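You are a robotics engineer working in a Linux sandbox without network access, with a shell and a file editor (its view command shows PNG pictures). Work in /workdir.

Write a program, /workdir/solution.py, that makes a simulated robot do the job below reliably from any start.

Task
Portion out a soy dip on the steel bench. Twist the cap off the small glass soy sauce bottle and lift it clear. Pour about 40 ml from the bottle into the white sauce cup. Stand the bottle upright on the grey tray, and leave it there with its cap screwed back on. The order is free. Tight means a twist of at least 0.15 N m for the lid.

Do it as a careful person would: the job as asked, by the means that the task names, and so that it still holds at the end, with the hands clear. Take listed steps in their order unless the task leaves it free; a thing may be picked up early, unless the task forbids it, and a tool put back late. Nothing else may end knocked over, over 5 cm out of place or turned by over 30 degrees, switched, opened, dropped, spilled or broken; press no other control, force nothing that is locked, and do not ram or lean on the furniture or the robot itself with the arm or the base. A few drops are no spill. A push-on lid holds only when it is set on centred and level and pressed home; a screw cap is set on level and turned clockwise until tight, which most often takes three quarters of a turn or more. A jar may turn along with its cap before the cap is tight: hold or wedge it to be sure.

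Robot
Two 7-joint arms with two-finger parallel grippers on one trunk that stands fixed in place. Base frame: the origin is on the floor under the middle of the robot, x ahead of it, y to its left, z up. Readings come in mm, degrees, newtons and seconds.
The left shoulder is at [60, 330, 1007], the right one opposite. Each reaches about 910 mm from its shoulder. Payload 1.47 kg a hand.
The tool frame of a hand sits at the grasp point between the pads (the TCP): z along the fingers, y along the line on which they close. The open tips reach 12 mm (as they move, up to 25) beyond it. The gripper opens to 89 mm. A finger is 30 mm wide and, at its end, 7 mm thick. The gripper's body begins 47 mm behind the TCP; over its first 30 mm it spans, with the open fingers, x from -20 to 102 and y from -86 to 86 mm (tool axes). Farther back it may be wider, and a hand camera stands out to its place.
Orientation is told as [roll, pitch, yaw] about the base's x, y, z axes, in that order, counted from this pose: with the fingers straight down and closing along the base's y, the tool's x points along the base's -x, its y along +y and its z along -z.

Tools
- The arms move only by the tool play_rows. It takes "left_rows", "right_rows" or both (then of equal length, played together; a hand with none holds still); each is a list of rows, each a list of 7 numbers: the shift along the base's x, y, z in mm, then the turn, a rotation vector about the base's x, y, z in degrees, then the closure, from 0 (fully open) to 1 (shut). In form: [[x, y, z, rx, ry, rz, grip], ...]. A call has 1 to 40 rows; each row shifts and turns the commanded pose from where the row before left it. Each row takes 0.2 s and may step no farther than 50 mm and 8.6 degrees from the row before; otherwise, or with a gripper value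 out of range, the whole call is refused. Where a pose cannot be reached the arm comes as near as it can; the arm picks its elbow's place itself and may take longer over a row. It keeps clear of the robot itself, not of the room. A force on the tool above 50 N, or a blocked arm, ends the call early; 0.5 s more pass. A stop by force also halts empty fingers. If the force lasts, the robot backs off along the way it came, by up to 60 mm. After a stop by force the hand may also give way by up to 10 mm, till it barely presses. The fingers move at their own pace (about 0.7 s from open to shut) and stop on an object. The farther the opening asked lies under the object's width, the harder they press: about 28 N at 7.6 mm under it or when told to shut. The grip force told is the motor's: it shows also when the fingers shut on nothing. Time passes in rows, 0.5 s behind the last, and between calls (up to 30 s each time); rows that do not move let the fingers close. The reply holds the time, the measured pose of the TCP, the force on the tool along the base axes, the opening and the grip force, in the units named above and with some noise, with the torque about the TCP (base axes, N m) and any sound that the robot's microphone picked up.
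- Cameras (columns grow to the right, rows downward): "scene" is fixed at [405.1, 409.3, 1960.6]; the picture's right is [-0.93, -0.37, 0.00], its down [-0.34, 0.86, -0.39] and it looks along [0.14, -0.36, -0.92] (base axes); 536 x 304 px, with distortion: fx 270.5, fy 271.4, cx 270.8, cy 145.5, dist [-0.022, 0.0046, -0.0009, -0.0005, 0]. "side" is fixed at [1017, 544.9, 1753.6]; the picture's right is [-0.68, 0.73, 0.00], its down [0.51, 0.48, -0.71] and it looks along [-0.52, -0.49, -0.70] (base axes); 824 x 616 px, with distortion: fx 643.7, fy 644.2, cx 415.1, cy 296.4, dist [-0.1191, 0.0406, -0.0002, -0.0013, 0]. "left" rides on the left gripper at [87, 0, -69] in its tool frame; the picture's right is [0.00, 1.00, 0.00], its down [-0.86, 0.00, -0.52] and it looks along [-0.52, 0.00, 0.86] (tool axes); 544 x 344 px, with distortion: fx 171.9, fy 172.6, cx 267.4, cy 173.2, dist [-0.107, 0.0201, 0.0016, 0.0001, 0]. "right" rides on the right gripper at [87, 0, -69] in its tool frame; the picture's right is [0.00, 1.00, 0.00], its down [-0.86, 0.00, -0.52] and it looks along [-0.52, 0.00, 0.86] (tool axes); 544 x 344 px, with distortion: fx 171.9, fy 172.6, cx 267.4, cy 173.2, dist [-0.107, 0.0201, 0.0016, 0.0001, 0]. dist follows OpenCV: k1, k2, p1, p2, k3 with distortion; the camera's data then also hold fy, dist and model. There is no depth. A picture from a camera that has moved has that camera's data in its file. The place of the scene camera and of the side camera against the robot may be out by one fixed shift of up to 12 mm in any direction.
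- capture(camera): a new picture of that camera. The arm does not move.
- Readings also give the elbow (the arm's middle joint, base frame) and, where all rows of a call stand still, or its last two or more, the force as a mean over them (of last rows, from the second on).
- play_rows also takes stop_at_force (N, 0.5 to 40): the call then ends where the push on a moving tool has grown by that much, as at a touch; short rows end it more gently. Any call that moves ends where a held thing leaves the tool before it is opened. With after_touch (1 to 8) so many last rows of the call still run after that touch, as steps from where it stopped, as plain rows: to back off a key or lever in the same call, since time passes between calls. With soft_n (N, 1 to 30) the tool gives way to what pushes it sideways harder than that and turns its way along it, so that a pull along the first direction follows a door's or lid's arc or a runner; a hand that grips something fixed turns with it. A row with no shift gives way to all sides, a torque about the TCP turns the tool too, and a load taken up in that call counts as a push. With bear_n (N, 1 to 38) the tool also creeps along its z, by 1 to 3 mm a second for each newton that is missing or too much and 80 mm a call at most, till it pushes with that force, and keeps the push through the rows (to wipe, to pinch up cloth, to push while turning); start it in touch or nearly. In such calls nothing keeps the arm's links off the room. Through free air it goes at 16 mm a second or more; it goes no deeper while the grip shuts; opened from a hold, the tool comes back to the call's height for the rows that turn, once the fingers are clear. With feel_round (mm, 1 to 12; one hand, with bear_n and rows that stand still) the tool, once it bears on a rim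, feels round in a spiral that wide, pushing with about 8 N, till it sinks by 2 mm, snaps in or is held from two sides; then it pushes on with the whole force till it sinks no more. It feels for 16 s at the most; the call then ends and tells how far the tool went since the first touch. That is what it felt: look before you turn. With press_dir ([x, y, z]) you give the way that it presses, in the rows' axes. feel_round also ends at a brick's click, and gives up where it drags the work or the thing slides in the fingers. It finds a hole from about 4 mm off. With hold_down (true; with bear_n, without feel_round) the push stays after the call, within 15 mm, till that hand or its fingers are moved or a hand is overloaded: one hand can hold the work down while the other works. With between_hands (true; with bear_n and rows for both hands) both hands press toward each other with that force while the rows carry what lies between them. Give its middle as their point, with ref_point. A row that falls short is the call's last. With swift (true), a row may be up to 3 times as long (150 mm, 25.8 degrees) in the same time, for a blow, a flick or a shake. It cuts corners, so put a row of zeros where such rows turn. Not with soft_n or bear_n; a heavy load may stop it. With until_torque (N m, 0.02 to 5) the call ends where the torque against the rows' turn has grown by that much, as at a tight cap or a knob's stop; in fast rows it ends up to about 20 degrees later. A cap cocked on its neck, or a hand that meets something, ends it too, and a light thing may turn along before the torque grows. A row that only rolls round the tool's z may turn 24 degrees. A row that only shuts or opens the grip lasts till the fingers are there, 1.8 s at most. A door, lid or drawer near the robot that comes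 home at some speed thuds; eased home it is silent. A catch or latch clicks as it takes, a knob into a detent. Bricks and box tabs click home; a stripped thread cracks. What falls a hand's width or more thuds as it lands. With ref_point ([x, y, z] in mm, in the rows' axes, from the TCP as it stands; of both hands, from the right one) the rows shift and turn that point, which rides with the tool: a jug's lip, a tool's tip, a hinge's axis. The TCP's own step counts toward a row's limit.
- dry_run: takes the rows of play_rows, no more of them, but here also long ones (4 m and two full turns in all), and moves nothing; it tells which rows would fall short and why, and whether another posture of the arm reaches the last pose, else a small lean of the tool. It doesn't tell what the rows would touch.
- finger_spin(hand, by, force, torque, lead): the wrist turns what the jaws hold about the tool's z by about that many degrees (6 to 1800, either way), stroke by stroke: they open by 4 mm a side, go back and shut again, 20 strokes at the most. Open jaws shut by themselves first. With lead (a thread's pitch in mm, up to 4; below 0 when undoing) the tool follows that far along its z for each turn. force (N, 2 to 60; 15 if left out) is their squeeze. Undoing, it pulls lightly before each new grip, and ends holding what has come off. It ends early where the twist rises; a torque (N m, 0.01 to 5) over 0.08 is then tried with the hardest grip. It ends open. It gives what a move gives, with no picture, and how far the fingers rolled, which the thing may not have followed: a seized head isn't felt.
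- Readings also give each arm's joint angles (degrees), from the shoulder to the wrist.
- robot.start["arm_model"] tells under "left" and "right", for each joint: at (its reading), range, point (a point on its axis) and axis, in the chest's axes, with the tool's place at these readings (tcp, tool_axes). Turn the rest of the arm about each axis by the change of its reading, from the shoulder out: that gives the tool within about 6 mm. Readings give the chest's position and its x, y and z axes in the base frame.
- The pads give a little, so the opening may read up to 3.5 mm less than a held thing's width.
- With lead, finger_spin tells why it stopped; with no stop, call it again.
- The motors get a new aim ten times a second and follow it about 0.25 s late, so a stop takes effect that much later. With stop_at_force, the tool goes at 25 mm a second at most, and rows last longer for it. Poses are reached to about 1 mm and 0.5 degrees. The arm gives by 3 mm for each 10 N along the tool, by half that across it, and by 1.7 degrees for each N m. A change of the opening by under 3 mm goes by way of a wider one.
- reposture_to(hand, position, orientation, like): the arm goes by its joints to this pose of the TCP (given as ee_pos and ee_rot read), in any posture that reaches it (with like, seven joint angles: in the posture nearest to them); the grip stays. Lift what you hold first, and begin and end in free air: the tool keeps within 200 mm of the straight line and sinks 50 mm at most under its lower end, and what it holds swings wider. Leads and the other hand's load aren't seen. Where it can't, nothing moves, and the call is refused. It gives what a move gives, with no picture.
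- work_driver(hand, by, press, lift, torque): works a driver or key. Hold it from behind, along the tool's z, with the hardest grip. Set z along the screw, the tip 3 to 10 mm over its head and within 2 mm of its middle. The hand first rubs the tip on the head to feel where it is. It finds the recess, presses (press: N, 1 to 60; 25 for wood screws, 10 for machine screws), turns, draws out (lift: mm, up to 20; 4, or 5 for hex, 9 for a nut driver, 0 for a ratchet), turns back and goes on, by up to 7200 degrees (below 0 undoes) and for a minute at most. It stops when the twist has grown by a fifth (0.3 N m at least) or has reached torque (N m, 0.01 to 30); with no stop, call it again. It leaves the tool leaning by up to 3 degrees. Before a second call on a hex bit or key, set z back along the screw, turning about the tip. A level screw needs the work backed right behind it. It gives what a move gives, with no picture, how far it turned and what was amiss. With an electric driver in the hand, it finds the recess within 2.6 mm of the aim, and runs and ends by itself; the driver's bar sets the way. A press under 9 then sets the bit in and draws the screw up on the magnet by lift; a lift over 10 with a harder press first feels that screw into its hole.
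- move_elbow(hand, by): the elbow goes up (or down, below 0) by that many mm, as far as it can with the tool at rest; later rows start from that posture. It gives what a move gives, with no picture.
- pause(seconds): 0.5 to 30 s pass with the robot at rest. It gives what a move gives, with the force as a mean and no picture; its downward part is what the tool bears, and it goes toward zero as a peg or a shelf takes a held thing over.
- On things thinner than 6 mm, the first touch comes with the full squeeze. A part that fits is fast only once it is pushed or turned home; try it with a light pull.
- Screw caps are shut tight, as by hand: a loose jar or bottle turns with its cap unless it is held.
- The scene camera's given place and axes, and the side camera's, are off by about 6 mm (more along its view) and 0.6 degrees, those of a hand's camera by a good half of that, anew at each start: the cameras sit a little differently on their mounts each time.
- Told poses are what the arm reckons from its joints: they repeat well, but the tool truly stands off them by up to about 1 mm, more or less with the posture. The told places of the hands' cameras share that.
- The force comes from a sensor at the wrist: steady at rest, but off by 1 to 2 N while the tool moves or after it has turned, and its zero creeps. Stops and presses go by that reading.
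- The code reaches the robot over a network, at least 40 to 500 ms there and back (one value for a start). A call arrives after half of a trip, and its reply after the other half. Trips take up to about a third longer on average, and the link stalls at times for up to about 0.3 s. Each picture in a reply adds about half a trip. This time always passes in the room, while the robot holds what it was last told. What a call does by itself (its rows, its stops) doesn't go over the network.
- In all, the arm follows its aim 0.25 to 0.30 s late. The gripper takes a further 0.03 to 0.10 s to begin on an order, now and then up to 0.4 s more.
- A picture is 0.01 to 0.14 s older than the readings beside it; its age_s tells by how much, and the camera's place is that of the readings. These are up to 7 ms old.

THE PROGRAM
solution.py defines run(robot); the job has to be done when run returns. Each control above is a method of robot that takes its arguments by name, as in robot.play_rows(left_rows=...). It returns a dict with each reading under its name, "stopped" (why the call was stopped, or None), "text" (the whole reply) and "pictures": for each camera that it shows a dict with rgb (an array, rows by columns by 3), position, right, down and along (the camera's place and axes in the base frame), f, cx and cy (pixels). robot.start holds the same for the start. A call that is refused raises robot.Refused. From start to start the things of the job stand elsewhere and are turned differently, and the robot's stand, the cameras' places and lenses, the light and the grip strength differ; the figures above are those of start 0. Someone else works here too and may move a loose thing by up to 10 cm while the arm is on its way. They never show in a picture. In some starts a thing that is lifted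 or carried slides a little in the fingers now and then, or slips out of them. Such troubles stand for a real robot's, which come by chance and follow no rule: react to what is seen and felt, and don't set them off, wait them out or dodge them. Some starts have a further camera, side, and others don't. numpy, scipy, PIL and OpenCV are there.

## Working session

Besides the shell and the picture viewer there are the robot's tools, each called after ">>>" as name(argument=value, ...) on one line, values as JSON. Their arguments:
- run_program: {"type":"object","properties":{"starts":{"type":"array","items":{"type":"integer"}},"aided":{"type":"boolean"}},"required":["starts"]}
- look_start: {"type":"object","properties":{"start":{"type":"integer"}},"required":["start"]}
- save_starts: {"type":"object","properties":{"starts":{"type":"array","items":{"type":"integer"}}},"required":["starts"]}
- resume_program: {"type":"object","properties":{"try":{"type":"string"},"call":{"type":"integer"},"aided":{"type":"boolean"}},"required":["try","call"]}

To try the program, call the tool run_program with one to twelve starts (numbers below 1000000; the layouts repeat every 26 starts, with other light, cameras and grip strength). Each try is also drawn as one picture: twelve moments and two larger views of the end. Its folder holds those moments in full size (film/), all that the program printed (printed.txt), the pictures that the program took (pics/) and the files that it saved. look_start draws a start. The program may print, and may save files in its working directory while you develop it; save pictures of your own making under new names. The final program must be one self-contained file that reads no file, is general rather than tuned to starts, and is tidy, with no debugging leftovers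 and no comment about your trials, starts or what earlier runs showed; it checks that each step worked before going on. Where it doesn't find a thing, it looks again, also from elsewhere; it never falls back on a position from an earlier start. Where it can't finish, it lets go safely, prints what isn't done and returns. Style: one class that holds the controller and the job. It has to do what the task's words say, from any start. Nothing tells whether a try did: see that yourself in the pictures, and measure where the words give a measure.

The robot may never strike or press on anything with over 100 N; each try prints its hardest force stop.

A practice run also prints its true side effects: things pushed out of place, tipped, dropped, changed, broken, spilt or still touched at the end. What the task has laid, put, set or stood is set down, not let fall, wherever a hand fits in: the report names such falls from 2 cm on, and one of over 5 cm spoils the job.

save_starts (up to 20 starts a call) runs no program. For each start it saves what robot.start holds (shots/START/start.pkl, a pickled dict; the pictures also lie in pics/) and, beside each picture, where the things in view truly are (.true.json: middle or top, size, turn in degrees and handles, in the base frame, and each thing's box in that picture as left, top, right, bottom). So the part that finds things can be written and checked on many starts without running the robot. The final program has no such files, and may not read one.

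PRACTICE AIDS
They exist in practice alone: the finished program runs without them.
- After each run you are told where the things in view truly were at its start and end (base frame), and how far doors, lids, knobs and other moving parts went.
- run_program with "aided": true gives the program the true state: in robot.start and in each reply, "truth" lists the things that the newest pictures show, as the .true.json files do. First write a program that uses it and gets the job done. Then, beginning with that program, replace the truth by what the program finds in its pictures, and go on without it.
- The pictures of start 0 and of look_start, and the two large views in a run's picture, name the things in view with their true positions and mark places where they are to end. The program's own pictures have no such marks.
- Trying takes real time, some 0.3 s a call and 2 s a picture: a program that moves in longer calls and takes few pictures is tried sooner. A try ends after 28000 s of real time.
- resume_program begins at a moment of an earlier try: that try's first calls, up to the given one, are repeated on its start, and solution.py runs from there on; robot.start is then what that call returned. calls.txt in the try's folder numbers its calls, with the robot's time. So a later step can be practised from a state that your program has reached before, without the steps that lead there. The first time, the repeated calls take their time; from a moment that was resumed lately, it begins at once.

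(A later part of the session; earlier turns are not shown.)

```bash
cd /workdir && cat dev/vis.py && cat dev/t_find.py && cat dev/common.py && cat dev/mont.py
```

```text
import itertools
import cv2
import numpy as np


class View:
    """One picture with its camera: projects points and rates outlines."""

    def __init__(self, picture, shift=(0.0, 0.0, 0.0)):
        self.axes = np.array([picture[k] for k in ("right", "down", "along")], float)
        self.position = np.array(picture["position"], float) + shift
        self.focal = np.array([picture["f"], picture.get("fy", picture["f"])])
        self.centre = np.array([picture["cx"], picture["cy"]])
        self.dist = np.array(picture.get("dist", np.zeros(5)), float)
        self.image = np.log(np.asarray(picture["rgb"], np.float32) + 20.0)
        self.tensors = {}

    def project(self, points):
        local = (np.asarray(points, float) - self.position) @ self.axes.T
        depth = np.maximum(local[..., 2], 1.0)
        x, y = local[..., 0] / depth, local[..., 1] / depth
        k1, k2, p1, p2, k3 = self.dist
        r2 = x * x + y * y
        gain = 1 + r2 * (k1 + r2 * (k2 + r2 * k3))
        bent = np.stack([x * gain + 2 * p1 * x * y + p2 * (r2 + 2 * x * x),
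                         y * gain + p1 * (r2 + 2 * y * y) + 2 * p2 * x * y], -1)
        pixels = bent * self.focal + self.centre
        pixels[r2 > 2.0 * np.sum((self.centre / self.focal) ** 2)] = -1000.0
        return pixels

    def inside(self, pixels):
        size = np.array(self.image.shape[1::-1])
        return np.all((pixels > 1) & (pixels < size - 2), -1)

    @staticmethod
    def sample(image, pixels):
        flat = np.float32(pixels).reshape(-1, 2)
        padded = np.resize(flat, (len(flat) // 1024 + 1, 1024, 2))
        values = cv2.remap(image, padded, None, cv2.INTER_LINEAR)
        return values.reshape(-1, 3)[:len(flat)].reshape(pixels.shape[:-1] + (3,))

    def colour(self, points):
        """Logarithm of the colour seen at these points."""
        return self.sample(cv2.GaussianBlur(self.image, (0, 0), 0.8), self.project(points))

    def tensor(self, spread):
        if spread not in self.tensors:
            smooth = cv2.GaussianBlur(self.image, (0, 0), 0.8)
            gx = cv2.Scharr(smooth, -1, 1, 0) / 32
            gy = cv2.Scharr(smooth, -1, 0, 1) / 32
            tensor = np.stack([gx * gx, gx * gy, gy * gy], -1).mean(2)
            if spread:
                tensor /= (tensor[..., 0] + tensor[..., 2] + 0.02 ** 2)[..., None]
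                tensor = cv2.GaussianBlur(tensor, (0, 0), spread)
            self.tensors[spread] = tensor
        return self.tensors[spread]

    def edges(self, points, tangents, spread=0):
        """How clearly an edge runs through each point along its tangent.

        With a spread (pixels) the rating is tolerant and lies within -1 and 1;
        without one it peaks sharply on the edge.
        """
        pixels = self.project(points)
        run = self.project(points + 0.5 * tangents) - pixels
        tx, ty = np.moveaxis(run / (np.linalg.norm(run, axis=-1, keepdims=True) + 1e-9), -1, 0)
        xx, xy, yy = np.moveaxis(self.sample(self.tensor(spread), pixels), -1, 0)
        along = np.maximum(xx * tx * tx + 2 * xy * tx * ty + yy * ty * ty, 0)
        across = np.maximum(xx + yy - along, 0)
        if spread:
            return across - along
        return (across - along) / (xx + yy + 0.012 ** 2) ** 0.75 * 3


def polyline(corners, gap):
    """Points and tangents along straight lines through the corners."""
    corners = np.asarray(corners, float)
    points, tangents = [], []
    for a, b in zip(corners, corners[1:]):
        length = np.linalg.norm(b - a)
        count = max(1, round(length / gap))
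        points += [a + (b - a) * (i + 0.5) / count for i in range(count)]
        tangents += [(b - a) / length] * count
    return np.array(points), np.array(tangents)


def climb(rate, start, span, steps=5, rounds=4):
    """Best parameters near start, on ever finer grids; rate takes them by the row."""
    best, span = np.array(start, float), np.array(span, float)
    for _ in range(rounds):
        unit = np.array(list(itertools.product(np.linspace(-1, 1, steps), repeat=len(best))))
        grid = best + unit * span
        ratings = rate(grid)
        best, span, steps = grid[np.argmax(ratings)], span * 2.2 / (steps - 1), 5
    return best, float(ratings.max())


CAMERA_AT = np.array([86.8, 0.0, -68.4])
CAMERA_AXES = np.array([[0.0, 1.0, 0.0], [-0.856, 0.0, -0.517], [-0.517, 0.0, 0.856]])
FINGER = np.array([[-14, 44.45, -21], [-14, 44.45, 11.6], [14, 44.45, 11.6], [14, 52.5, 13.6], [16, 53, -24]])
def toolaxes(p): return np.array([p['right'],p['down'],p['along']]).T@CAMERA_AXES
def mount(pics):
    V=[View(dict(p,position=CAMERA_AT,right=CAMERA_AXES[0],down=CAMERA_AXES[1],along=CAMERA_AXES[2])) for p in pics]
    P,T=map(np.concatenate,zip(*[polyline(FINGER*[1,s,1],2) for s in(-1,1)]))
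    a,_=climb(lambda g:np.mean([v.edges(P-g[:,None],T,1.5).mean(1) for v in V],0),[0,0,0],[14,14,14],15,2)
    return climb(lambda g:np.mean([v.edges(P-g[:,None],T).mean(1) for v in V],0),a,[2.5,1,2],9,4)
def hview(p,s): return View(p,toolaxes(p)@s)


BENCH = 940.0
UP = np.array([0.0, 0.0, 1.0])
BOTTLE = [("side", 13.5, 165, 184, 4), ("far", 13.3, 186, 6), ("near", 13.3, 163, 6),
          ("side", 22.0, 8, 92, 8), ("far", 19.0, 101, 4), ("near", 22.0, 3, 4)]
CUP = [("far", 41.0, 47.5, 14), ("near", 41.0, 46.5, 14), ("side", 40.5, 38, 46, 1)]
DARK = np.array([2.0, 3.0, 2.0])
PALE = np.array([-2.0, -14.0, 12.0])


def silhouette(shape, feet, eye):
    """Outline of upright round things as seen from eye: points, tangents, outward ways."""
    feet = np.asarray(feet, float)
    to_eye = eye - feet
    facing = np.arctan2(to_eye[:, 1], to_eye[:, 0])[:, None]
    distance = np.hypot(to_eye[:, 0], to_eye[:, 1])[:, None] + 1e-6
    parts = []
    for kind, radius, *heights, count in shape:
        grazing = np.arccos(np.minimum(radius / distance, 0.5))
        if kind == "side":
            angle = facing + grazing * np.repeat([-1, 1], count)
            height = np.tile(np.linspace(*heights, count), 2)
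        else:
            spread = np.linspace(-1, 1, 2 * count + 1)[1::2]
            angle = facing + (spread * grazing if kind == "near" else np.pi + spread * (np.pi - grazing))
            height = np.full(count, heights[0])
        radial = np.stack([np.cos(angle), np.sin(angle), 0 * angle], -1)
        tangent = 0 * radial + UP if kind == "side" else np.cross(UP, radial)
        outward = radial + UP * {"side": 0, "far": 0.7, "near": -0.7}[kind]
        parts.append((feet[:, None] + radius * radial + height[:, None] * UP, tangent, outward))
    return [np.concatenate(part, 1) for part in zip(*parts)]


def rate_round(view, shape, tint, feet, spread, gap=4.0):
    points, tangents, outward = silhouette(shape, feet, view.position)
    step = (view.colour(points + gap * outward) - view.colour(points - gap * outward)) @ tint
    seen = view.inside(view.project(points + gap * outward)) & view.inside(view.project(points - gap * outward))
    return ((view.edges(points, tangents, spread) + 0.5 * np.tanh(step)) * seen).mean(1)


def tray_outline(poses):
    corners = [[-135, -165], [-135, 165], [-110, 190], [110, 190], [135, 165], [135, -165], [110, -190], [-110, -190], [-135, -165]]
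    points, tangents = polyline(corners, 25)
    turn = np.exp(1j * np.radians(poses[:, 2:]))
    points = (poses[:, :1] + 1j * poses[:, 1:2]) + turn * (points @ [1, 1j])
    tangents = turn * (tangents @ [1, 1j])
    return (np.stack([points.real, points.imag, 0 * points.real + BENCH + 18], -1),
            np.stack([tangents.real, tangents.imag, 0 * tangents.real], -1))


def rate_tray(view, poses, spread):
    points, tangents = tray_outline(poses)
    outward = np.cross(UP, tangents)
    step = (view.colour(points + 9 * outward) - view.colour(points - 6 * outward)) @ DARK
    seen = view.inside(view.project(points + 9 * outward)) & view.inside(view.project(points - 6 * outward))
    return ((view.edges(points, tangents, spread) + 0.5 * np.tanh(step)) * seen).mean(1)
import sys,time;sys.path.insert(0,'dev')
from common import *
from vis import *
np.set_printoptions(precision=2,suppress=True,linewidth=200)
G=np.array(list(itertools.product(np.arange(470,930,7.),np.arange(-620,400,7.),[BENCH])))
GT=np.array(list(itertools.product(np.arange(520,800,10.),np.arange(100,620,10.),np.arange(-21,22,3.))))
for i in range(40):
    t=time.time();s,th=load(i);P=s['pictures']
    V=[View(P['scene'])]+[hview(P[h],mount([P[h]])[0]) for h in('left','right')]
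    o=f'{i:2d} '
    for n,sh,ti in(('soy sauce bottle',BOTTLE,DARK),('sauce cup',CUP,PALE)):
        sc=np.array([rate_round(v,sh,ti,G,1.0) for v in V]);m=sc.sum(0);k=m.argmax()
        e=np.hypot(*(G[:,:2]-th[n]['centre'][:2]).T)
        o+=f'| e {e[k]:3.0f} {m[e<30].max():.2f} vs {m[e>50].max():.2f} {sc[:,k]} '
    sc=np.array([rate_tray(v,GT,1.2) for v in V]);m=sc.sum(0);k=m.argmax();e=np.hypot(*(GT[:,:2]-th['service tray']['centre'][:2]).T)
    o+=f'| e {e[k]:3.0f} {m[e<30].max():.2f} vs {m[e>50].max():.2f} {sc[:,k]} {time.time()-t:.0f}s'
    print(o)
import pickle,json,glob,numpy as np,cv2,os
from PIL import Image
def load(i):
    s=pickle.load(open(f'/workdir/shots/{i}/start.pkl','rb'))
    th={}
    for f in glob.glob(f'/workdir/shots/{i}/pics/*.true.json'):
        for t in json.load(open(f))['things']: th[t['name']]=t
    return s,th
def loadpic(f):
    p=json.load(open(f[:-4]+'.json'))
    for k in ('position','right','down','along','dist'): p[k]=np.array(p[k],float)
    p['rgb']=np.array(Image.open(f).convert('RGB'))
    return p
def project(p,P):
    P=np.asarray(P,float)-p['position']
    z=P@p['along'];x=P@p['right']/z;y=P@p['down']/z
    k1,k2,p1,p2,k3=p['dist'];r2=x*x+y*y
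    g=1+k1*r2+k2*r2*r2+k3*r2**3
    xd=x*g+2*p1*x*y+p2*(r2+2*x*x);yd=y*g+p1*(r2+2*y*y)+2*p2*x*y
    return np.stack([p['f']*xd+p['cx'],p['fy']*yd+p['cy']],-1)
def plane_view(p,o,u,v,ur,vr,step):
    U,V=np.meshgrid(np.arange(ur[0],ur[1],step),np.arange(vr[1],vr[0],-step))
    P=np.asarray(o,float)+U[...,None]*np.asarray(u,float)+V[...,None]*np.asarray(v,float)
    m=project(p,P).astype(np.float32)
    return cv2.remap(p['rgb'],m[...,0],m[...,1],cv2.INTER_CUBIC)
import sys
from PIL import Image, ImageDraw
def mont(files,out,cols,scale=1.0,labels=None):
    ims=[Image.open(f).convert('RGB') if isinstance(f,str) else Image.fromarray(f) for f in files]
    w=int(max(i.width for i in ims)*scale);h=int(max(i.height for i in ims)*scale)
    rows=(len(ims)+cols-1)//cols
    M=Image.new('RGB',(w*cols,h*rows))
    for k,i in enumerate(ims):
        i=i.resize((int(i.width*scale),int(i.height*scale)),Image.LANCZOS)
        lab=labels[k] if labels else (files[k] if isinstance(files[k],str) else str(k))
        ImageDraw.Draw(i).text((3,3),str(lab),fill=(255,255,0))
        M.paste(i,((k%cols)*w,(k//cols)*h))
    M.save(out)
if __name__=='__main__':
    mont(sys.argv[4:],sys.argv[1],int(sys.argv[2]),float(sys.argv[3]))
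```

```bash
cd /workdir && cat dev/sim1.py; for f in dev/e2.py dev/e3.py dev/e4.py; do echo "#### $f"; cat $f; done; ls runs; ls shots | head -50; ls shots/0 shots/0/pics
```

```text
import sys;sys.path.insert(0,'dev')
from common import *
from kin import *
np.set_printoptions(precision=0,suppress=True,linewidth=220)
s,th=load(0)
A=Arm(s['arm_model']['right'],np.array(s['chest position']))
SH=np.array([60,-330.])
def hd(y): return np.array([np.cos(np.radians(y)),np.sin(np.radians(y)),0])
def bear(p): return np.degrees(np.arctan2(p[1]+330,p[0]-60))
def follow(q,p1,R1):
    p0,R0,_,_=A.fk(q);rv=Rot.from_matrix(R1@R0.T).as_rotvec()
    n=int(max(np.linalg.norm(p1-p0)/15,np.linalg.norm(rv)/0.06))+1
    mw=1e9;me=0;ml=1e9;mdq=0
    for t in np.arange(1,n+1)/n:
        q0=q
        q,e=A.ik(p0+(p1-p0)*t,Rot.from_rotvec(rv*t).as_matrix()@R0,q,n=20)
        P=A.fk(q)[2];mw=min(mw,P[4][2]-940);me=max(me,e);ml=min(ml,np.minimum(q-A.range[:,0],A.range[:,1]-q).min());mdq=max(mdq,abs(q-q0).max())
    return q,mw,me,ml,mdq
def seq(b,c,w,q,dy,verb=False,pp=30,dyp=0):
    out=[]
    yb=bear(b)+dy;a=hd(yb);B=np.r_[b[:2],1028]
    yw=bear(w)+dy;W=np.r_[w[:2],1035]
    wp=[('G0',B-110*a+[0,0,110],side(yb,15)),('G1',B-70*a,side(yb,5)),('G2',B,side(yb,5)),('L',B+[0,0,85],side(yb,5)),('W1',W+[0,0,80],side(yw,5)),('W',W,side(yw,5)),('W1',W+[0,0,80],side(yw,5))]
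    yc=bear(c)+dyp;a=hd(yc);l=np.cross([0,0,1],a)
    C=np.r_[c[:2],988]
    def pour(t,h):
        R=rot(a,t)@side(yc,5);ax=rot(a,t)@[0,0,1]
        R=rot(ax,-pp*min(1,t/70))@R
        return C+[0,0,h]-ax*95,R
    wp+=[('P0',*pour(0,220)),('P40',*pour(40,150)),('P70',*pour(70,60)),('P85',*pour(85,35)),('P70',*pour(70,60)),('P40',*pour(40,150)),('P0',*pour(0,220)),wp[4],wp[5],('Rt',W-90*hd(yw),side(yw,5))]
    res=[]
    for n,p,R in wp:
        q,mw,me,ml,mdq=follow(q,p,R);res.append((mw,me,ml,mdq))
        if verb:print('   ',n,q,'wrist h %.0f err %.0f lim %.0f dq %.0f'%(mw,me,ml,mdq),A.fk(q)[2][3])
        if n in('G2','W','P85'): out.append(q[[4,6]])
    res=np.array(res)
    return 'wrist %.0f %s err %.0f %s lim %.0f %s dq %.0f'%(res[:,0].min(),wp[res[:,0].argmin()][0],res[:,1].max(),wp[res[:,1].argmax()][0],res[:,2].min(),wp[res[:,2].argmin()][0],res[:,3].max()),*out
if __name__=='__main__':
  for j7,dy in((-130,10),(-110,5)):
    q0,e=A.ik(np.array([560,-170,1240.]),side(18+dy,15),[30,0,0,100,140,-10,j7],j7);print(q0,e)
    for i in [0,1,2,5,6,7,11,16,18,20,21,24]:
        s,th=load(i);t=np.array(th['service tray']['centre'])
        w=np.array([min(t[0],605),t[1]]);w[1]=min(w[1],-330+np.sqrt(840**2-(w[0]-60)**2))
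        print(i,*seq(np.array(th['soy sauce bottle']['centre']),np.array(th['sauce cup']['centre']),w,q0,dy,verb=i==7))
#### dev/e2.py
def run(robot):
    d=Dev(robot)
    A=Arm(robot.start['arm_model']['right'],np.array(robot.start['chest position']))
    d.move('left',[400,330,1300],top(90))
    d.move('right',[400,-300,1300])
    p=np.array([600,-170,1250.]);R=side(28,15)
    q,e=A.ik(p,R,[30,0,0,100,140,-10,-130],-135);print(q,e)
    d.repost('right',p,R,q);d.cap('right')
    b=np.array(d.th['soy sauce bottle']['centre']);b[2]=1028;y=bear(b)+18;a=hd(y)
    d.move('right',b-a*110+[0,0,150],side(y,15))
    d.move('right',b-a*70,side(y,5));d.cap('right')
    d.move('right',b,side(y,5),v=12);d.move('right',b,side(y,5));mf(d)
    d.hold('right',1,2);d.cap('right');mf(d)
    d.move('right',b+[0,0,20],v=5);mf(d)
    d.move('right',b+[0,0,80],v=15);mf(d)
    w=np.array([605,290,1035.]);y=bear(w)+15
    d.move('right',w+[0,0,70],side(y,5),v=20);mf(d)
    d.move('right',w+[0,0,10],side(y,5),v=15);mf(d)
    d.move('right',w+[0,0,-15],side(y,5),v=1,stop_at_force=2.5);mf(d);d.cap('right')
    print(d.th['lid'],d.th['soy sauce bottle'])
    c=np.array(d.th['lid']['centre'])
    d.move('left',c+[-30,0,100],top(150));d.cap('left')
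    d.move('left',c+[0,0,45],top(150));d.cap('left')
    d.move('left',c+[0,0,8],top(150),v=8);d.move('left',c+[0,0,8],top(150));d.cap('left');d.cap('right');mf(d)
    d.hold('left',0.55);d.cap('right')
    d.hold('left',1);mf(d);d.cap('left');d.cap('right');d.cap('side')
#### dev/e3.py
def run(robot):
    d=Dev(robot);tr(d)
    r=robot.finger_spin(hand='left',by=-120,force=30,lead=-3);d.note(r);d.show('left');print(r['text'].split('\n')[-6:]);tr(d)
    for i in range(4):
        r=robot.finger_spin(hand='left',by=-120,force=30,lead=-3);d.note(r);d.show('left');tr(d);print(r['right_ft_force'],r['right_wrist_torque'])
        if 'off' in r['text']:break
    d.cap('right')
    p,R=d.pose('left')
    d.move('left',p+[0,0,25],v=3,stop_at_force=6);tr(d);d.cap('right');d.cap('left')
    d.move('left',p+[0,0,25],top(64));tr(d);d.cap('right');d.cap('left')
    d.move('left',p+[0,0,45],top(64));tr(d);d.cap('right')
    d.move('left',p+[0,0,45],top(154));tr(d);d.cap('left')
#### dev/e4.py
def weigh(d,tag=''):
    a=d.note(d.r.pause(seconds=1.5))
    b=d.note(d.r.play_rows(right_rows=[[0,0,0,0,0,0,1]]*6,stop_at_force=20))
    print('  W',tag,b['time_s'],a['right_mean force'],b['right_mean force'],b['right_wrist_torque'],b['right_width'],extra(a),extra(b));tr(d,'soy sauce bottle');return -b['right_mean force'][2]
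def run(robot):
    d=Dev(robot);tr(d)
    p,R=d.pose('left');d.move('left',[560,330,1230]);d.move('left',[480,400,1270])
    p,R=d.pose('right');d.move('right',p+[0,0,60],v=10);w0=weigh(d)
    c=np.array([633,-220,988.]);yc=bear(c)+15;a=hd(yc)
    def pour(t,h):
        R=rot(a,t)@side(yc,5);ax=rot(a,t)@[0,0,1]
        R=rot(ax,-30*min(1,t/60))@R
        return c+[0,0,h]-ax*82+np.cross([0,0,1],a)*8,R
    d.move('right',[680,-30,1110],side(35,5),v=20);weigh(d)
    d.move('right',*pour(0,200),v=20);weigh(d);d.cap('right')
    d.move('right',*pour(35,130),v=12,w=4);weigh(d);d.cap('right')
    d.move('right',*pour(60,70),v=12,w=3);weigh(d);d.cap('right')
    d.move('right',*pour(68,40),v=8,w=2);w0=weigh(d);d.cap('right');d.cap('side')
    for t in range(70,95):
        d.move('right',*pour(t,36),v=3,w=0.5);w=weigh(d,t)
        if w<w0-0.04:
            d.cap('right');d.cap('side');w=weigh(d,t)
        if w<w0-0.42:break
    d.move('right',*pour(65,50),v=8,w=3);weigh(d);d.cap('right')
    d.move('right',*pour(35,130),v=12,w=4);weigh(d);d.cap('right')
    d.move('right',*pour(0,200),v=20);weigh(d);d.cap('right');d.cap('side')
    print(d.th['sauce cup'])
003_start0
004_start0
005_start0
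006_start0
0
1
10
11
12
13
14
15
16
17
18
19
2
20
21
22
23
24
25
26
27
28
29
3
30
31
32
33
34
35
36
37
38
39
4
5
6
7
8
9
shots/0:
pics
start.pkl

shots/0/pics:
000_left.json
000_left.png
000_left.true.json
000_right.json
000_right.png
000_right.true.json
000_scene.json
000_scene.png
000_scene.true.json
000_side.json
000_side.png
000_side.true.json
```

```bash
cd /workdir && ls runs/004_start0/pics runs/005_start0/pics runs/006_start0/pics | grep png | tr '\n' ' '; cat runs/004_start0/printed.txt | cut -c1-330 | tail -45; cat runs/005_start0/printed.txt | cut -c1-600
```

```text
000_left.png 000_right.png 000_scene.png 000_side.png 005_right.png 009_right.png 015_right.png 031_right.png 033_left.png 035_left.png 039_left.png 040_right.png 043_right.png 047_left.png 048_right.png 049_side.png 054_right.png 056_right.png 057_left.png 059_right.png 060_left.png 063_right.png 065_left.png 072_right.png 077_right.png 082_right.png 086_right.png 087_side.png 177_right.png 181_right.png 186_right.png 187_side.png  t 3.2 left [400.1, 329.9, 1300.6] [-0.1, 0.1, 89.9] F [-4.7, 0.0, 3.9] [0.0, -0.71, 0.01] w 88.9 0.1 q [36.7, -9.8, -29.0, 67.2, -5.4, 121.1, -84.8] []
 t 5.6 right [400.1, -300.0, 1300.3] [0.1, 0.0, -0.1] F [0.0, 0.0, 0.1] [-0.02, -0.01, -0.01] w 88.9 0.0 q [28.2, -8.5, -18.7, 67.0, -3.1, 121.0, -171.9] []
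[  97.32  -30.82  -54.17  105.38  112.24  -25.55 -135.  ] 0.284564792949595
repost t 10.0 right [600.6, -169.8, 1250.0] [0.8, 75.2, -151.2] F [-0.6, 0.5, 0.0] [-0.09, 0.01, -0.01] w 88.9 0.1 q [98.0, -31.5, -54.0, 106.2, 109.3, -26.0, -132.6] []
 t 12.2 right [512.5, -37.0, 1177.5] [-1.4, 74.7, -126.8] F [-0.2, 0.2, 0.0] [-0.05, 0.02, 0.05] w 88.9 0.0 q [111.7, -45.2, -54.6, 119.9, 107.7, -19.6, -141.1] []
 t 14.0 right [536.8, -4.8, 1028.2] [2.9, 84.8, -122.8] F [-0.8, -0.1, -0.7] [0.01, -0.01, 0.03] w 88.9 0.0 q [90.9, -3.5, -64.2, 135.6, 139.4, 44.4, -155.0] []
 t 15.9 right [576.4, 53.9, 1028.4] [-1.9, 85.2, -127.3] F [-0.5, 0.1, 0.0] [-0.06, 0.03, 0.03] w 88.9 0.0 q [89.1, 17.9, -61.8, 124.3, 145.0, 51.0, -141.0] []
 t 16.8 right [577.4, 52.9, 1028.2] [-2.3, 85.2, -127.8] F [-0.4, 0.3, 0.1] [-0.07, 0.03, 0.04] w 88.9 0.1 q [88.9, 18.0, -61.8, 124.2, 144.9, 51.2, -140.7] []
  mean  18.9 L [-4.75, -0.14, 3.87] [0.05, -0.71, 0.0] 88.9 R [-0.44, 0.36, 0.05] [-0.08, 0.04, 0.01] 88.9 []
grip t 20.8 right [577.2, 52.9, 1028.5] [1.7, 85.1, -123.8] F [-0.4, 0.3, 2.8] [-0.1, 0.05, 0.02] w 45.1 27.2 q [89.0, 17.9, -61.9, 124.2, 144.8, 50.9, -141.1] []
  mean  23.1 L [-4.76, -0.08, 3.91] [0.02, -0.72, 0.01] 88.9 R [-0.29, 0.27, 2.84] [-0.12, 0.07, 0.02] 45.1 []
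 t 24.5 right [576.6, 53.1, 1047.2] [1.7, 85.0, -123.7] F [-0.4, 0.3, -2.6] [-0.03, 0.02, 0.03] w 45.1 28.4 q [90.3, 14.7, -62.6, 123.2, 142.8, 47.5, -140.9] []
  mean  26.6 L [-4.74, -0.03, 3.76] [0.0, -0.69, 0.01] 88.9 R [-0.45, 0.38, -2.57] [-0.05, 0.03, 0.04] 45.1 []
 t 28.2 right [576.7, 52.8, 1108.4] [1.4, 85.1, -124.1] F [-0.5, 0.4, -2.4] [-0.05, 0.02, 0.02] w 45.1 27.5 q [93.2, 5.7, -62.9, 118.4, 135.8, 36.4, -138.8] []
  mean  30.3 L [-4.71, 0.01, 3.88] [0.01, -0.7, 0.0] 88.9 R [-0.41, 0.46, -2.53] [-0.05, 0.02, 0.02] 45.1 []
 t 33.5 right [604.6, 290.1, 1105.5] [-1.3, 85.1, -117.6] F [-0.8, 0.2, -2.3] [-0.06, 0.03, -0.02] w 45.1 27.8 q [78.1, 48.1, -50.4, 72.7, 138.7, 36.0, -108.4] []
  mean  35.6 L [-4.84, -0.03, 3.8] [0.01, -0.73, 0.0] 88.9 R [-0.47, 0.4, -2.33] [-0.06, 0.03, 0.01] 45.1 []
 t 37.0 right [605.6, 290.0, 1045.8] [1.8, 84.9, -114.6] F [-0.4, 0.3, -1.8] [-0.11, 0.06, 0.03] w 45.1 27.7 q [77.5, 51.2, -48.5, 75.8, 146.4, 39.0, -116.5] []
  mean  39.1 L [-4.77, -0.03, 3.78] [0.01, -0.72, 0.0] 88.9 R [-0.31, 0.41, -1.73] [-0.08, 0.04, 0.02] 45.1 []
 t 40.4 right [605.4, 290.3, 1045.7] [1.8, 84.9, -114.5] F [0.2, 0.0, -0.2] [0.03, 0.01, 0.01] w 45.1 28.0 q [77.5, 51.2, -48.5, 75.8, 146.4, 39.0, -116.5] ["stopped in row 4 (right hand): the force on the tool changed by as much as was asked; the commanded pose now lies on the row's line, as far along as the tool got"]
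  mean  42.5 L [-4.7, -0.08, 3.74] [0.03, -0.7, 0.0] 88.9 R [0.2, -0.02, -0.14] [0.04, 0.01, 0.01] 45.1 []
{'name': 'lid', 'centre': [605.0, 290.0, 1122.0], 'size': [28.0, 28.0, 18.0], 'yaw': 88.0, 'tilt': 0, 'foot_top_z': [1112.0, 1131.0]} {'name': 'soy sauce bottle', 'centre': [605.0, 289.0, 1036.0], 'size': [46.0, 46.0, 183.0], 'yaw': 88.0, 'tilt': 0, 'foot_top_z': [944.0, 1127.0]}
 t 45.3 left [574.7, 290.2, 1222.2] [0.0, -0.1, 149.8] F [-6.3, -0.1, 5.5] [0.01, -0.95, 0.0] w 88.9 0.0 q [22.8, 24.8, -34.5, 43.0, 15.1, 115.4, -32.7] []
 t 46.8 left [605.0, 290.0, 1167.4] [0.1, 0.3, 150.3] F [-6.2, 0.1, 5.6] [0.01, -0.95, 0.02] w 88.9 0.1 q [25.8, 23.2, -34.1, 56.5, 13.3, 103.4, -32.5] []
 t 48.5 left [604.9, 290.8, 1129.7] [0.1, -0.1, 150.1] F [-5.5, 2.4, 6.2] [-0.06, -0.94, -0.01] w 88.4 0.1 q [28.9, 19.4, -33.8, 68.3, 10.7, 95.4, -32.2] []
 t 49.3 left [604.9, 290.7, 1129.7] [0.1, 0.0, 150.0] F [-5.6, 2.4, 6.0] [-0.06, -0.95, -0.01] w 88.4 0.1 q [29.0, 19.3, -33.8, 68.4, 10.7, 95.3, -32.3] []
  mean  51.7 L [-5.6, 2.46, 6.09] [-0.04, -0.95, 0.0] 88.4 R [-0.77, -2.44, -1.01] [0.32, -0.12, 0.0] 45.1 []
grip t 52.9 left [605.2, 289.1, 1130.0] [-0.1, 0.0, 149.9] F [-6.2, 0.2, 5.2] [-0.02, -0.93, 0.01] w 40.0 0.2 q [29.1, 19.4, -33.7, 68.2, 10.5, 95.4, -32.2] []
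grip t 54.1 left [605.3, 289.2, 1130.1] [-0.1, 0.0, 149.9] F [-6.0, 0.3, 5.3] [0.0, -0.95, 0.01] w 27.3 27.8 q [29.1, 19.4, -33.7, 68.2, 10.5, 95.4, -32.2] []
  mean  56.2 L [-5.91, 0.24, 5.42] [0.0, -0.94, -0.01] 27.3 R [-0.76, -0.01, -0.55] [0.08, 0.02, -0.01] 45.1 []
     true lid [605.0, 290.0, 1122.0] yaw 88.0 tilt 0 [1112.0, 1131.0]      true soy s [605.0, 289.0, 1036.0] yaw 88.0 tilt 0 [944.0, 1127.0] 
 t 74.1 left [604.5, 290.3, 1131.5] [0.0, -0.2, -90.8] F [-4.6, 0.1, 4.1] [0.0, -0.68, 0.01] w 41.1 0.2 q [37.2, 21.7, -46.4, 67.9, 15.9, 96.4, 84.0] ['fingers rolled: -120.0', 'strokes: 3']
['right_joint angles: [77.5, 51.2, -48.5, 75.8, 146.3, 38.9, -116.4]', 'right_elbow: [153.3, -94.1, 1163.0]', 'chest position: [-0.1, -0.0, 1006.9]', 'chest axes: [[1.0, 0.0, 0.0], [0.0, 1.0, 0.0], [0.0, 0.0, 1.0]]', 'fingers rolled: -120.0', 'strokes: 3']
     true lid [604.0, 289.0, 1123.0] yaw -151.0 tilt 0 [1114.0, 1132.0]      true soy s [605.0, 289.0, 1036.0] yaw 88.0 tilt 0 [944.0, 1127.0] 
 t 91.7 left [605.0, 289.7, 1132.5] [-0.1, -0.2, -30.7] F [-1.8, 0.5, 1.5] [-0.07, -0.27, 0.0] w 40.7 0.0 q [39.9, 23.0, -51.0, 67.6, 18.0, 97.0, 142.9] ['fingers rolled: -120.0', 'strokes: 2']
     true lid [605.0, 290.0, 1126.0] yaw -31.0 tilt 0 [1117.0, 1135.0]      true soy s [605.0, 290.0, 1037.0] yaw 88.0 tilt 0 [945.0, 1129.0] 
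[-0.2, 0.0, -2.5] [0.01, -0.01, -0.03]
 t 113.1 left [604.9, 289.2, 1138.9] [-0.1, -0.2, -30.6] F [-1.7, 0.3, 1.5] [-0.03, -0.25, 0.0] w 27.3 27.9 q [35.7, 22.1, -45.0, 65.8, 15.8, 97.8, 144.5] ['fingers rolled: -120.0', 'strokes: 2', 'stopped: it has come off its thread and is still held']
     true lid [605.0, 289.0, 1131.0] yaw 89.0 tilt 0 [1122.0, 1140.0]      true soy s [605.0, 290.0, 1037.0] yaw 88.0 tilt 0 [945.0, 1129.0] 
[0.1, 0.0, -2.4] [0.01, 0.0, 0.0]
 t 115.7 left [604.7, 289.5, 1163.7] [-0.1, -0.2, -30.6] F [0.0, 0.0, -0.1] [0.02, 0.0, 0.0] w 27.3 27.9 q [32.1, 24.8, -44.3, 57.4, 17.8, 103.6, 144.2] []
     true lid [605.0, 289.0, 1156.0] yaw 89.0 tilt 0 [1147.0, 1165.0]      true soy s [605.0, 289.0, 1037.0] yaw 88.0 tilt 0 [945.0, 1129.0] 
 t 118.4 left [604.3, 288.2, 1163.2] [0.0, -0.1, 21.5] F [2.8, -0.1, -2.6] [0.01, 0.42, -0.01] w 27.3 27.9 q [36.0, 63.3, -127.5, 52.1, 88.3, 134.7, 175.4] ['left hand out of reach, approached as far as the arm can: row 9 (row 9: joint 7 at its end (1 is at the shoulder); short by 1.0 mm and 6.0 degrees)']
     true lid [604.0, 288.0, 1156.0] yaw 141.0 tilt 0 [1147.0, 1165.0]      true soy s [605.0, 289.0, 1037.0] yaw 88.0 tilt 0 [945.0, 1129.0] 
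 t 119.5 left [604.0, 289.3, 1162.5] [0.0, -0.1, 21.5] F [2.9, 0.1, -2.6] [-0.01, 0.42, -0.01] w 27.3 28.4 q [36.2, 63.5, -127.5, 52.6, 88.1, 134.6, 175.1] ['left hand out of reach, approached as far as the arm can: row 1 (row 1: joint 7 at its end (1 is at the shoulder); short by 4.0 mm and 6.0 degrees)']
     true lid [604.0, 289.0, 1155.0] yaw 141.0 tilt 0 [1146.0, 1164.0]      true soy s [605.0, 289.0, 1037.0] yaw 88.0 tilt 0 [945.0, 1129.0] 
 t 120.5 left [603.5, 287.7, 1161.1] [0.5, -0.1, 22.0] F [2.8, 0.0, -2.6] [-0.01, 0.42, -0.01] w 27.3 27.3 q [36.4, 63.7, -127.7, 52.6, 87.7, 134.6, 175.6] ['left hand out of reach, approached as far as the arm can: row 1 (row 1: joint 7 at its end (1 is at the shoulder); short by 2.0 mm and 7.0 degrees)']
     true lid [604.0, 288.0, 1154.0] yaw 142.0 tilt 1 [1145.0, 1163.0]      true soy s [605.0, 290.0, 1037.0] yaw 88.0 tilt 0 [945.0, 1129.0] 
```

View /workdir/runs/006_start0/film.png

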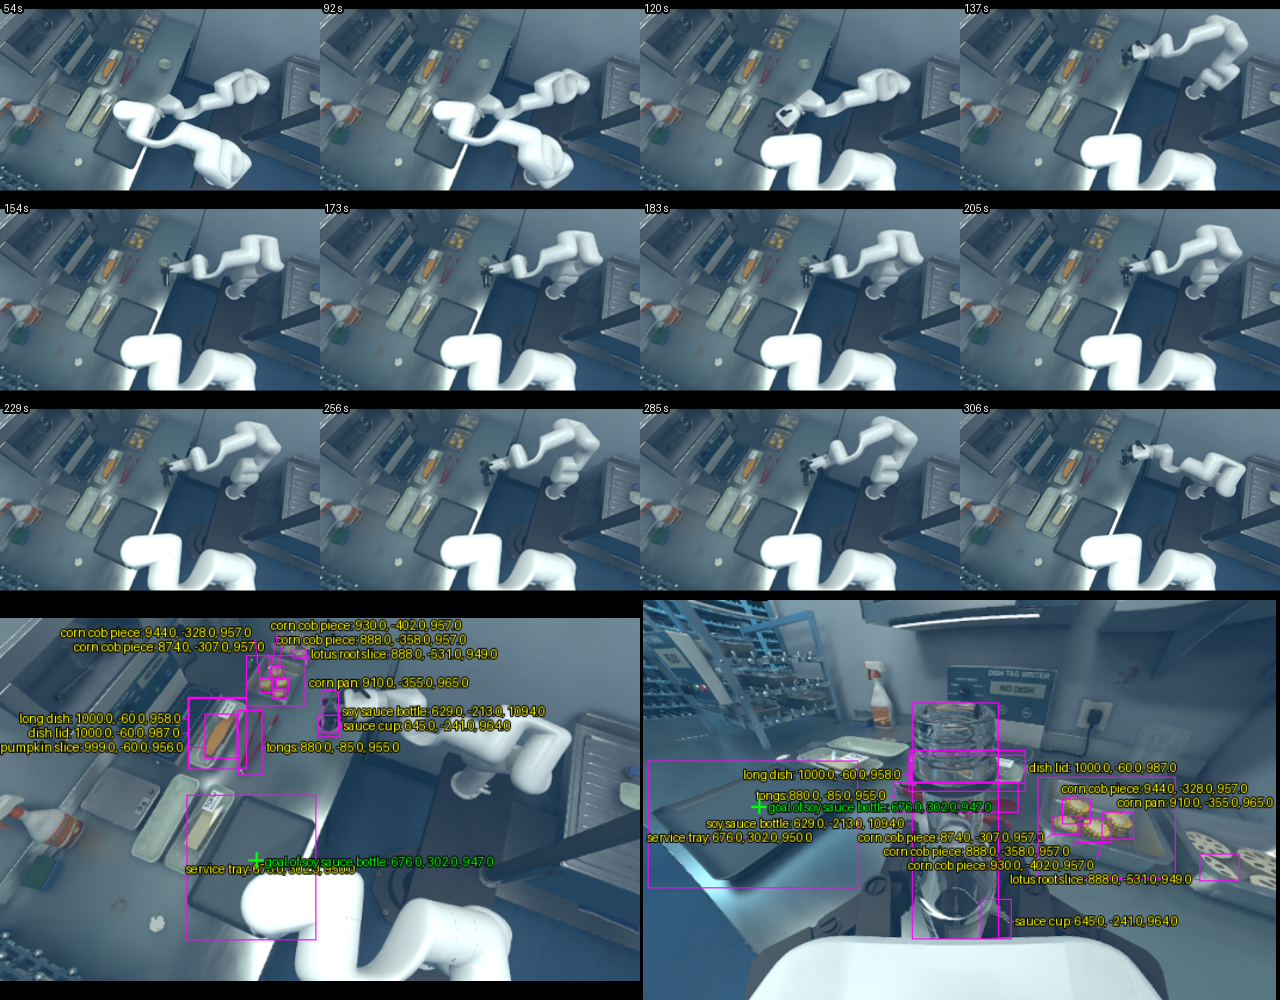

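```bash
cd /workdir && python3 dev/mont.py v/m1.png 3 1.0 runs/004_start0/pics/{005_right,009_right,015_right,031_right,033_left,048_right}.png runs/005_start0/pics/{056_right,057_left}.png runs/006_start0/pics/{077_right,086_right,177_right,181_right}.png
```

```text
(no output)
```

View /workdir/v/m1.png

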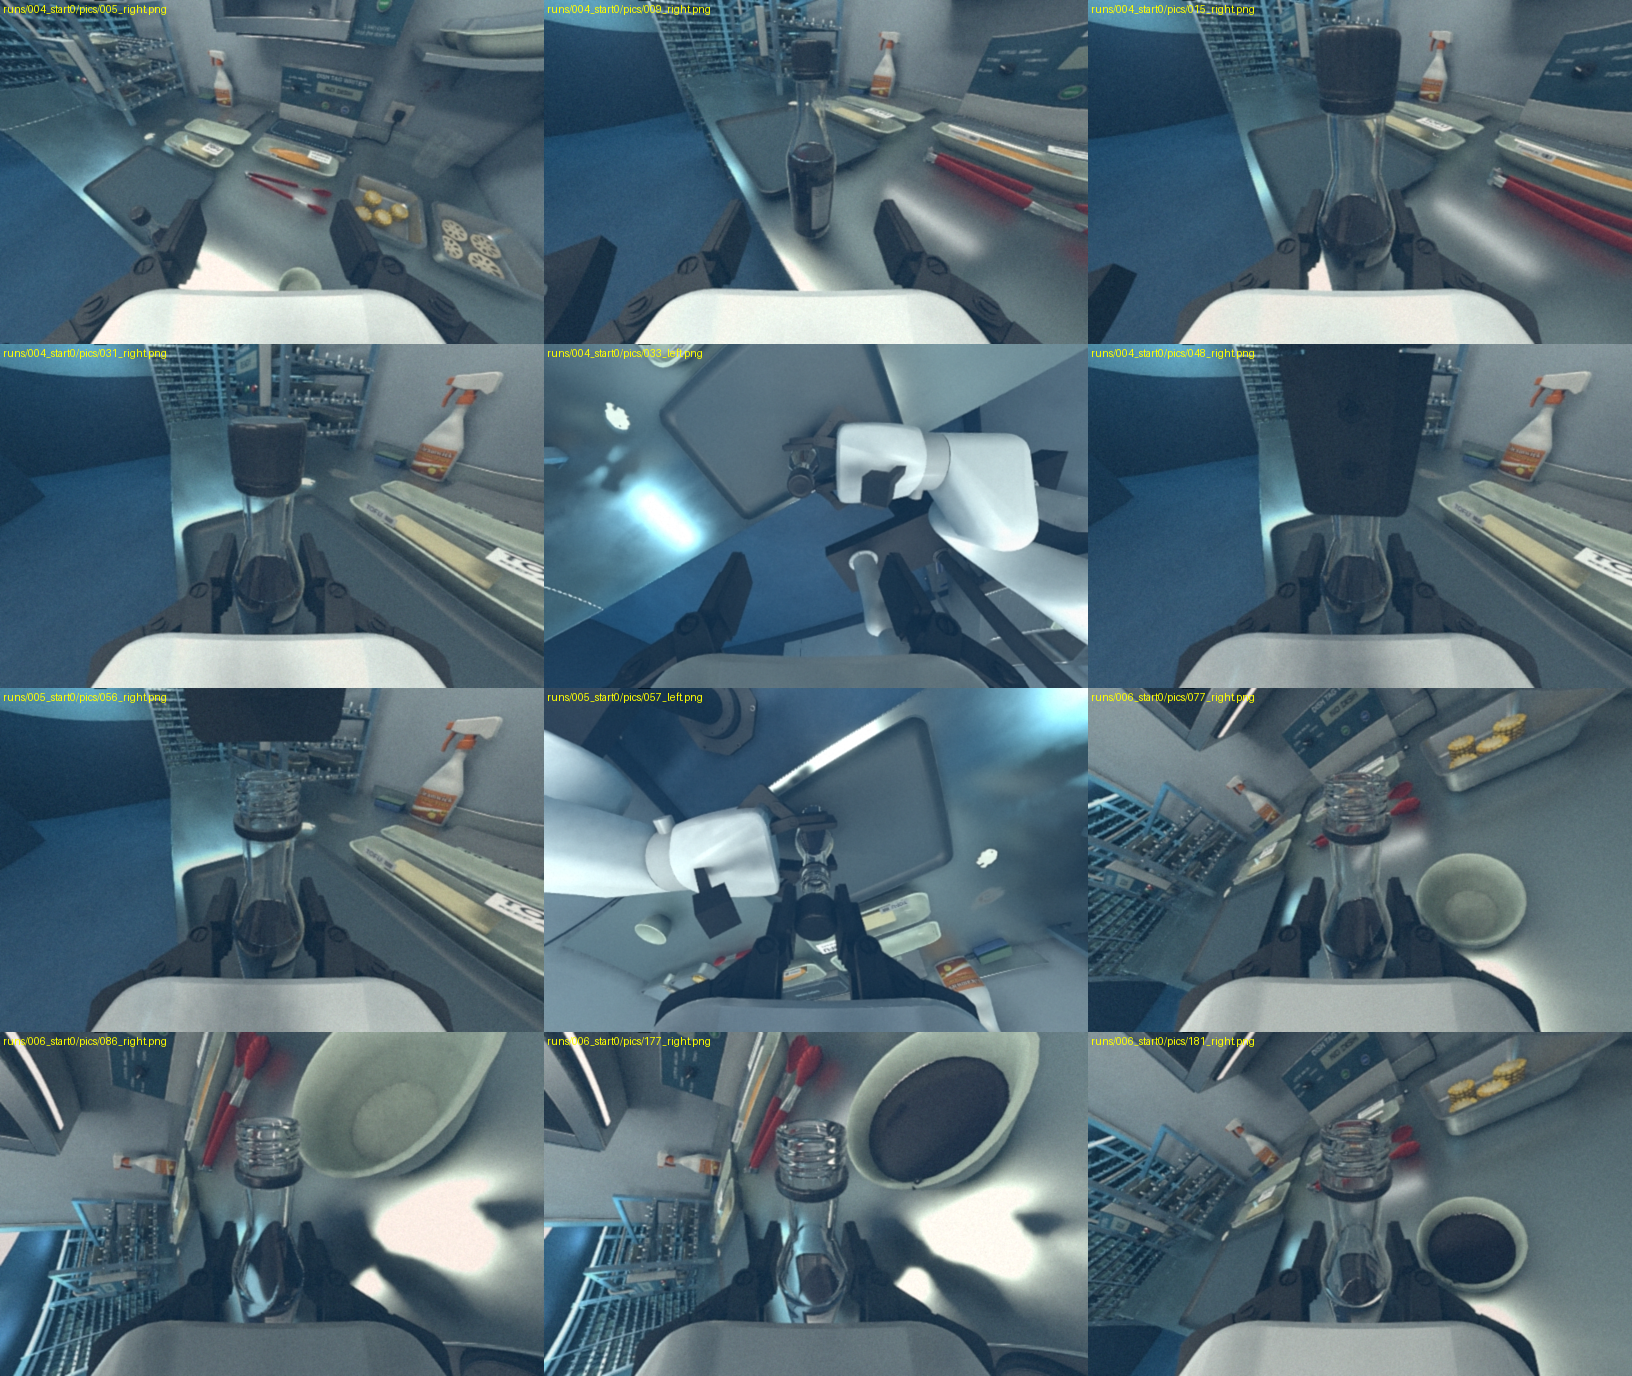

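```bash
cd /workdir && grep -E "^  W|true" runs/006_start0/printed.txt | cut -c1-220 | tail -62; cat runs/005_start0/calls.txt | tail -16; cat runs/004_start0/calls.txt | tail -22; cat shots/0/pics/000_scene.true.json | head -c 1800
```

```text
  W  147.3 [-0.12, -0.29, -2.16] [-0.01, -0.03, -2.37] [-0.05, -0.02, 0.01] 44.4 [] []
     true soy s [605.0, -166.0, 1043.0] yaw 27.0 tilt 35 [954.0, 1132.0] 
  W  153.9 [-0.01, -0.06, -2.18] [-0.01, -0.03, -2.39] [-0.07, -0.03, 0.01] 44.4 [] []
     true soy s [593.0, -141.0, 1012.0] yaw 20.0 tilt 60 [943.0, 1081.0] 
  W  159.4 [0.23, -0.07, -1.19] [0.21, -0.09, -0.94] [0.03, 0.01, 0.0] 44.4 [] []
     true soy s [590.0, -135.0, 994.0] yaw 21.0 tilt 68 [935.0, 1053.0] 
  W 70 165.1 [-0.05, -0.09, -2.53] [-0.02, 0.0, -2.38] [-0.07, -0.03, 0.0] 44.4 [] []
     true soy s [591.0, -134.0, 993.0] yaw 22.0 tilt 70 [936.0, 1050.0] 
  W 71 170.2 [-0.05, 0.03, -2.35] [0.02, -0.03, -2.36] [-0.07, -0.04, 0.01] 44.4 [] []
     true soy s [590.0, -134.0, 994.0] yaw 22.0 tilt 71 [939.0, 1050.0] 
  W 72 175.2 [0.15, -0.09, -2.19] [0.0, -0.02, -2.37] [-0.06, -0.04, 0.02] 44.4 [] []
     true soy s [590.0, -134.0, 996.0] yaw 22.0 tilt 72 [942.0, 1050.0] 
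  W 73 180.1 [-0.02, 0.09, -2.42] [-0.02, 0.0, -2.38] [-0.08, -0.03, 0.0] 44.4 [] []
     true soy s [589.0, -133.0, 997.0] yaw 22.0 tilt 73 [944.0, 1050.0] 
  W 74 185.2 [-0.06, 0.07, -2.42] [0.04, -0.03, -2.4] [-0.07, -0.03, 0.01] 44.4 [] []
     true soy s [590.0, -133.0, 999.0] yaw 22.0 tilt 74 [948.0, 1051.0] 
  W 75 190.3 [0.24, -0.07, -2.44] [-0.04, -0.04, -2.4] [-0.08, -0.04, 0.0] 44.4 [] []
     true soy s [589.0, -134.0, 1001.0] yaw 23.0 tilt 75 [951.0, 1051.0] 
  W 76 195.4 [-0.29, -0.04, -2.25] [0.02, 0.02, -2.37] [-0.08, -0.03, -0.01] 44.4 [] []
     true soy s [589.0, -132.0, 1002.0] yaw 23.0 tilt 76 [953.0, 1050.0] 
  W 77 200.5 [0.16, 0.02, -2.47] [-0.03, 0.0, -2.4] [-0.07, -0.05, 0.0] 44.4 [] []
     true soy s [589.0, -132.0, 1004.0] yaw 23.0 tilt 77 [957.0, 1051.0] 
  W 78 205.5 [-0.03, 0.01, -2.45] [0.01, 0.01, -2.38] [-0.08, -0.05, -0.01] 44.4 [] []
     true soy s [589.0, -132.0, 1006.0] yaw 23.0 tilt 78 [960.0, 1051.0] 
  W 79 210.4 [-0.04, -0.07, -2.29] [0.03, -0.02, -2.37] [-0.06, -0.05, 0.01] 44.4 [] []
     true soy s [589.0, -131.0, 1007.0] yaw 23.0 tilt 78 [962.0, 1052.0] 
  W 80 215.5 [0.06, -0.02, -2.38] [0.04, 0.02, -2.42] [-0.08, -0.04, -0.01] 44.4 [] []
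     true soy s [588.0, -131.0, 1009.0] yaw 23.0 tilt 80 [966.0, 1052.0] 
  W 81 220.5 [0.01, -0.1, -2.48] [0.04, -0.02, -2.39] [-0.08, -0.03, 0.0] 44.4 [] []
     true soy s [589.0, -131.0, 1010.0] yaw 24.0 tilt 81 [969.0, 1052.0] 
  W 82 225.4 [0.07, 0.03, -2.42] [0.03, 0.0, -2.37] [-0.08, -0.02, 0.0] 44.4 [] []
     true soy s [587.0, -131.0, 1012.0] yaw 24.0 tilt 81 [972.0, 1052.0] 
  W 83 230.6 [-0.11, 0.08, -2.29] [0.01, -0.01, -2.34] [-0.06, -0.05, 0.0] 44.4 [] []
     true soy s [589.0, -131.0, 1013.0] yaw 24.0 tilt 82 [974.0, 1052.0] 
  W 84 235.7 [0.09, -0.09, -2.46] [-0.02, -0.01, -2.28] [-0.06, -0.04, 0.0] 44.0 [] []
     true soy s [588.0, -130.0, 1016.0] yaw 24.0 tilt 83 [977.0, 1054.0] 
  W 85 240.7 [0.04, 0.0, -2.15] [-0.02, 0.01, -2.19] [-0.08, -0.03, -0.02] 44.0 [] []
     true soy s [588.0, -130.0, 1016.0] yaw 24.0 tilt 84 [979.0, 1053.0] 
  W 86 245.8 [-0.08, -0.04, -2.0] [-0.02, -0.02, -2.16] [-0.06, -0.03, 0.0] 44.0 [] []
     true soy s [589.0, -130.0, 1018.0] yaw 24.0 tilt 85 [982.0, 1054.0] 
  W 87 251.0 [0.09, 0.08, -2.15] [-0.02, -0.01, -2.0] [-0.05, -0.03, 0.0] 44.0 [] []
     true soy s [588.0, -130.0, 1020.0] yaw 24.0 tilt 86 [987.0, 1054.0] 
  W 88 255.9 [-0.18, -0.11, -1.93] [0.03, -0.03, -1.93] [-0.06, -0.03, 0.0] 44.0 [] []
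     true soy s [588.0, -130.0, 1021.0] yaw 24.0 tilt 87 [988.0, 1053.0] 
  W 89 261.0 [0.11, 0.06, -1.88] [-0.04, 0.0, -1.92] [-0.05, -0.04, 0.0] 44.0 [] []
     true soy s [589.0, -129.0, 1023.0] yaw 20.0 tilt 86 [989.0, 1057.0] 
  W 90 266.2 [0.05, -0.13, -1.93] [0.0, -0.01, -1.9] [-0.07, -0.02, -0.01] 44.0 [] []
     true soy s [588.0, -130.0, 1024.0] yaw 21.0 tilt 87 [992.0, 1057.0] 
  W 91 271.3 [0.1, -0.1, -1.76] [-0.03, 0.05, -1.84] [-0.06, -0.03, -0.01] 44.0 [] []
     true soy s [589.0, -130.0, 1026.0] yaw 21.0 tilt 88 [994.0, 1057.0] 
  W 92 276.6 [-0.15, 0.02, -1.95] [0.03, 0.01, -1.72] [-0.06, -0.02, 0.0] 44.0 [] []
     true soy s [588.0, -129.0, 1028.0] yaw 21.0 tilt 89 [999.0, 1057.0] 
  W 93 281.6 [0.01, -0.02, -1.79] [0.0, -0.04, -1.64] [-0.03, -0.02, 0.01] 44.0 [] []
     true soy s [589.0, -129.0, 1029.0] yaw 21.0 tilt 90 [1001.0, 1058.0] 
  W 94 286.7 [0.05, 0.07, -1.68] [-0.03, -0.02, -1.61] [-0.04, -0.02, 0.0] 44.0 [] []
     true soy s [588.0, -130.0, 1031.0] yaw 22.0 tilt 91 [1002.0, 1061.0] 
  W  293.3 [0.53, 0.2, 2.63] [0.32, 0.16, 2.63] [0.27, 0.06, -0.02] 44.0 [] []
     true soy s [593.0, -138.0, 1000.0] yaw 15.0 tilt 63 [934.0, 1066.0] 
  W  299.8 [-0.2, 0.18, -1.7] [0.01, 0.0, -1.59] [-0.03, -0.01, 0.01] 44.0 [] []
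     true soy s [606.0, -164.0, 1041.0] yaw 21.0 tilt 33 [951.0, 1131.0] 
  W  305.7 [0.05, -0.07, -1.73] [0.02, -0.01, -1.53] [-0.01, 0.02, 0.0] 44.0 [] []
     true soy s [629.0, -213.0, 1094.0] yaw 41.0 tilt 5 [1001.0, 1188.0] 
36 54.1 s play_rows
37 56.2 s pause
38 74.1 s finger_spin
39 91.7 s finger_spin
40 113.1 s finger_spin
41 113.2 s capture
42 115.7 s play_rows
43 115.7 s capture
44 115.9 s capture
45 118.4 s play_rows
46 118.5 s capture
47 118.6 s capture
48 119.5 s play_rows
49 119.6 s capture
50 120.5 s play_rows
51 120.5 s capture
19 35.6 s pause
20 37.0 s play_rows
21 39.1 s pause
22 40.4 s play_rows
23 42.5 s pause
24 42.6 s capture
25 45.3 s play_rows
26 45.4 s capture
27 46.8 s play_rows
28 46.8 s capture
29 48.5 s play_rows
30 49.3 s play_rows
31 49.4 s capture
32 49.5 s capture
33 51.7 s pause
34 52.9 s play_rows
35 53.0 s capture
36 54.1 s play_rows
37 56.2 s pause
38 56.3 s capture
39 56.4 s capture
40 56.5 s capture
{"time_s": 0.0, "things": [{"name": "soy sauce bottle", "centre": [577.0, 53.0, 1031.0], "size": [46.0, 46.0, 183.0], "yaw": 80.0, "tilt": 0, "foot_top_z": [940.0, 1123.0], "box": [257, 141, 269, 161]}, {"name": "sauce cup", "centre": [633.0, -220.0, 964.0], "size": [82.0, 80.0, 48.0], "yaw": -4.0, "tilt": 0, "foot_top_z": [940.0, 988.0], "box": [267, 83, 285, 103]}, {"name": "service tray", "centre": [676.0, 302.0, 950.0], "size": [380.0, 270.0, 20.0], "yaw": -90.0, "tilt": 0, "foot_top_z": [940.0, 960.0], "box": [156, 148, 264, 269]}, {"name": "lid", "centre": [577.0, 53.0, 1117.0], "size": [28.0, 28.0, 18.0], "yaw": 80.0, "tilt": 0, "foot_top_z": [1108.0, 1126.0], "box": [259, 133, 267, 142]}]}
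```

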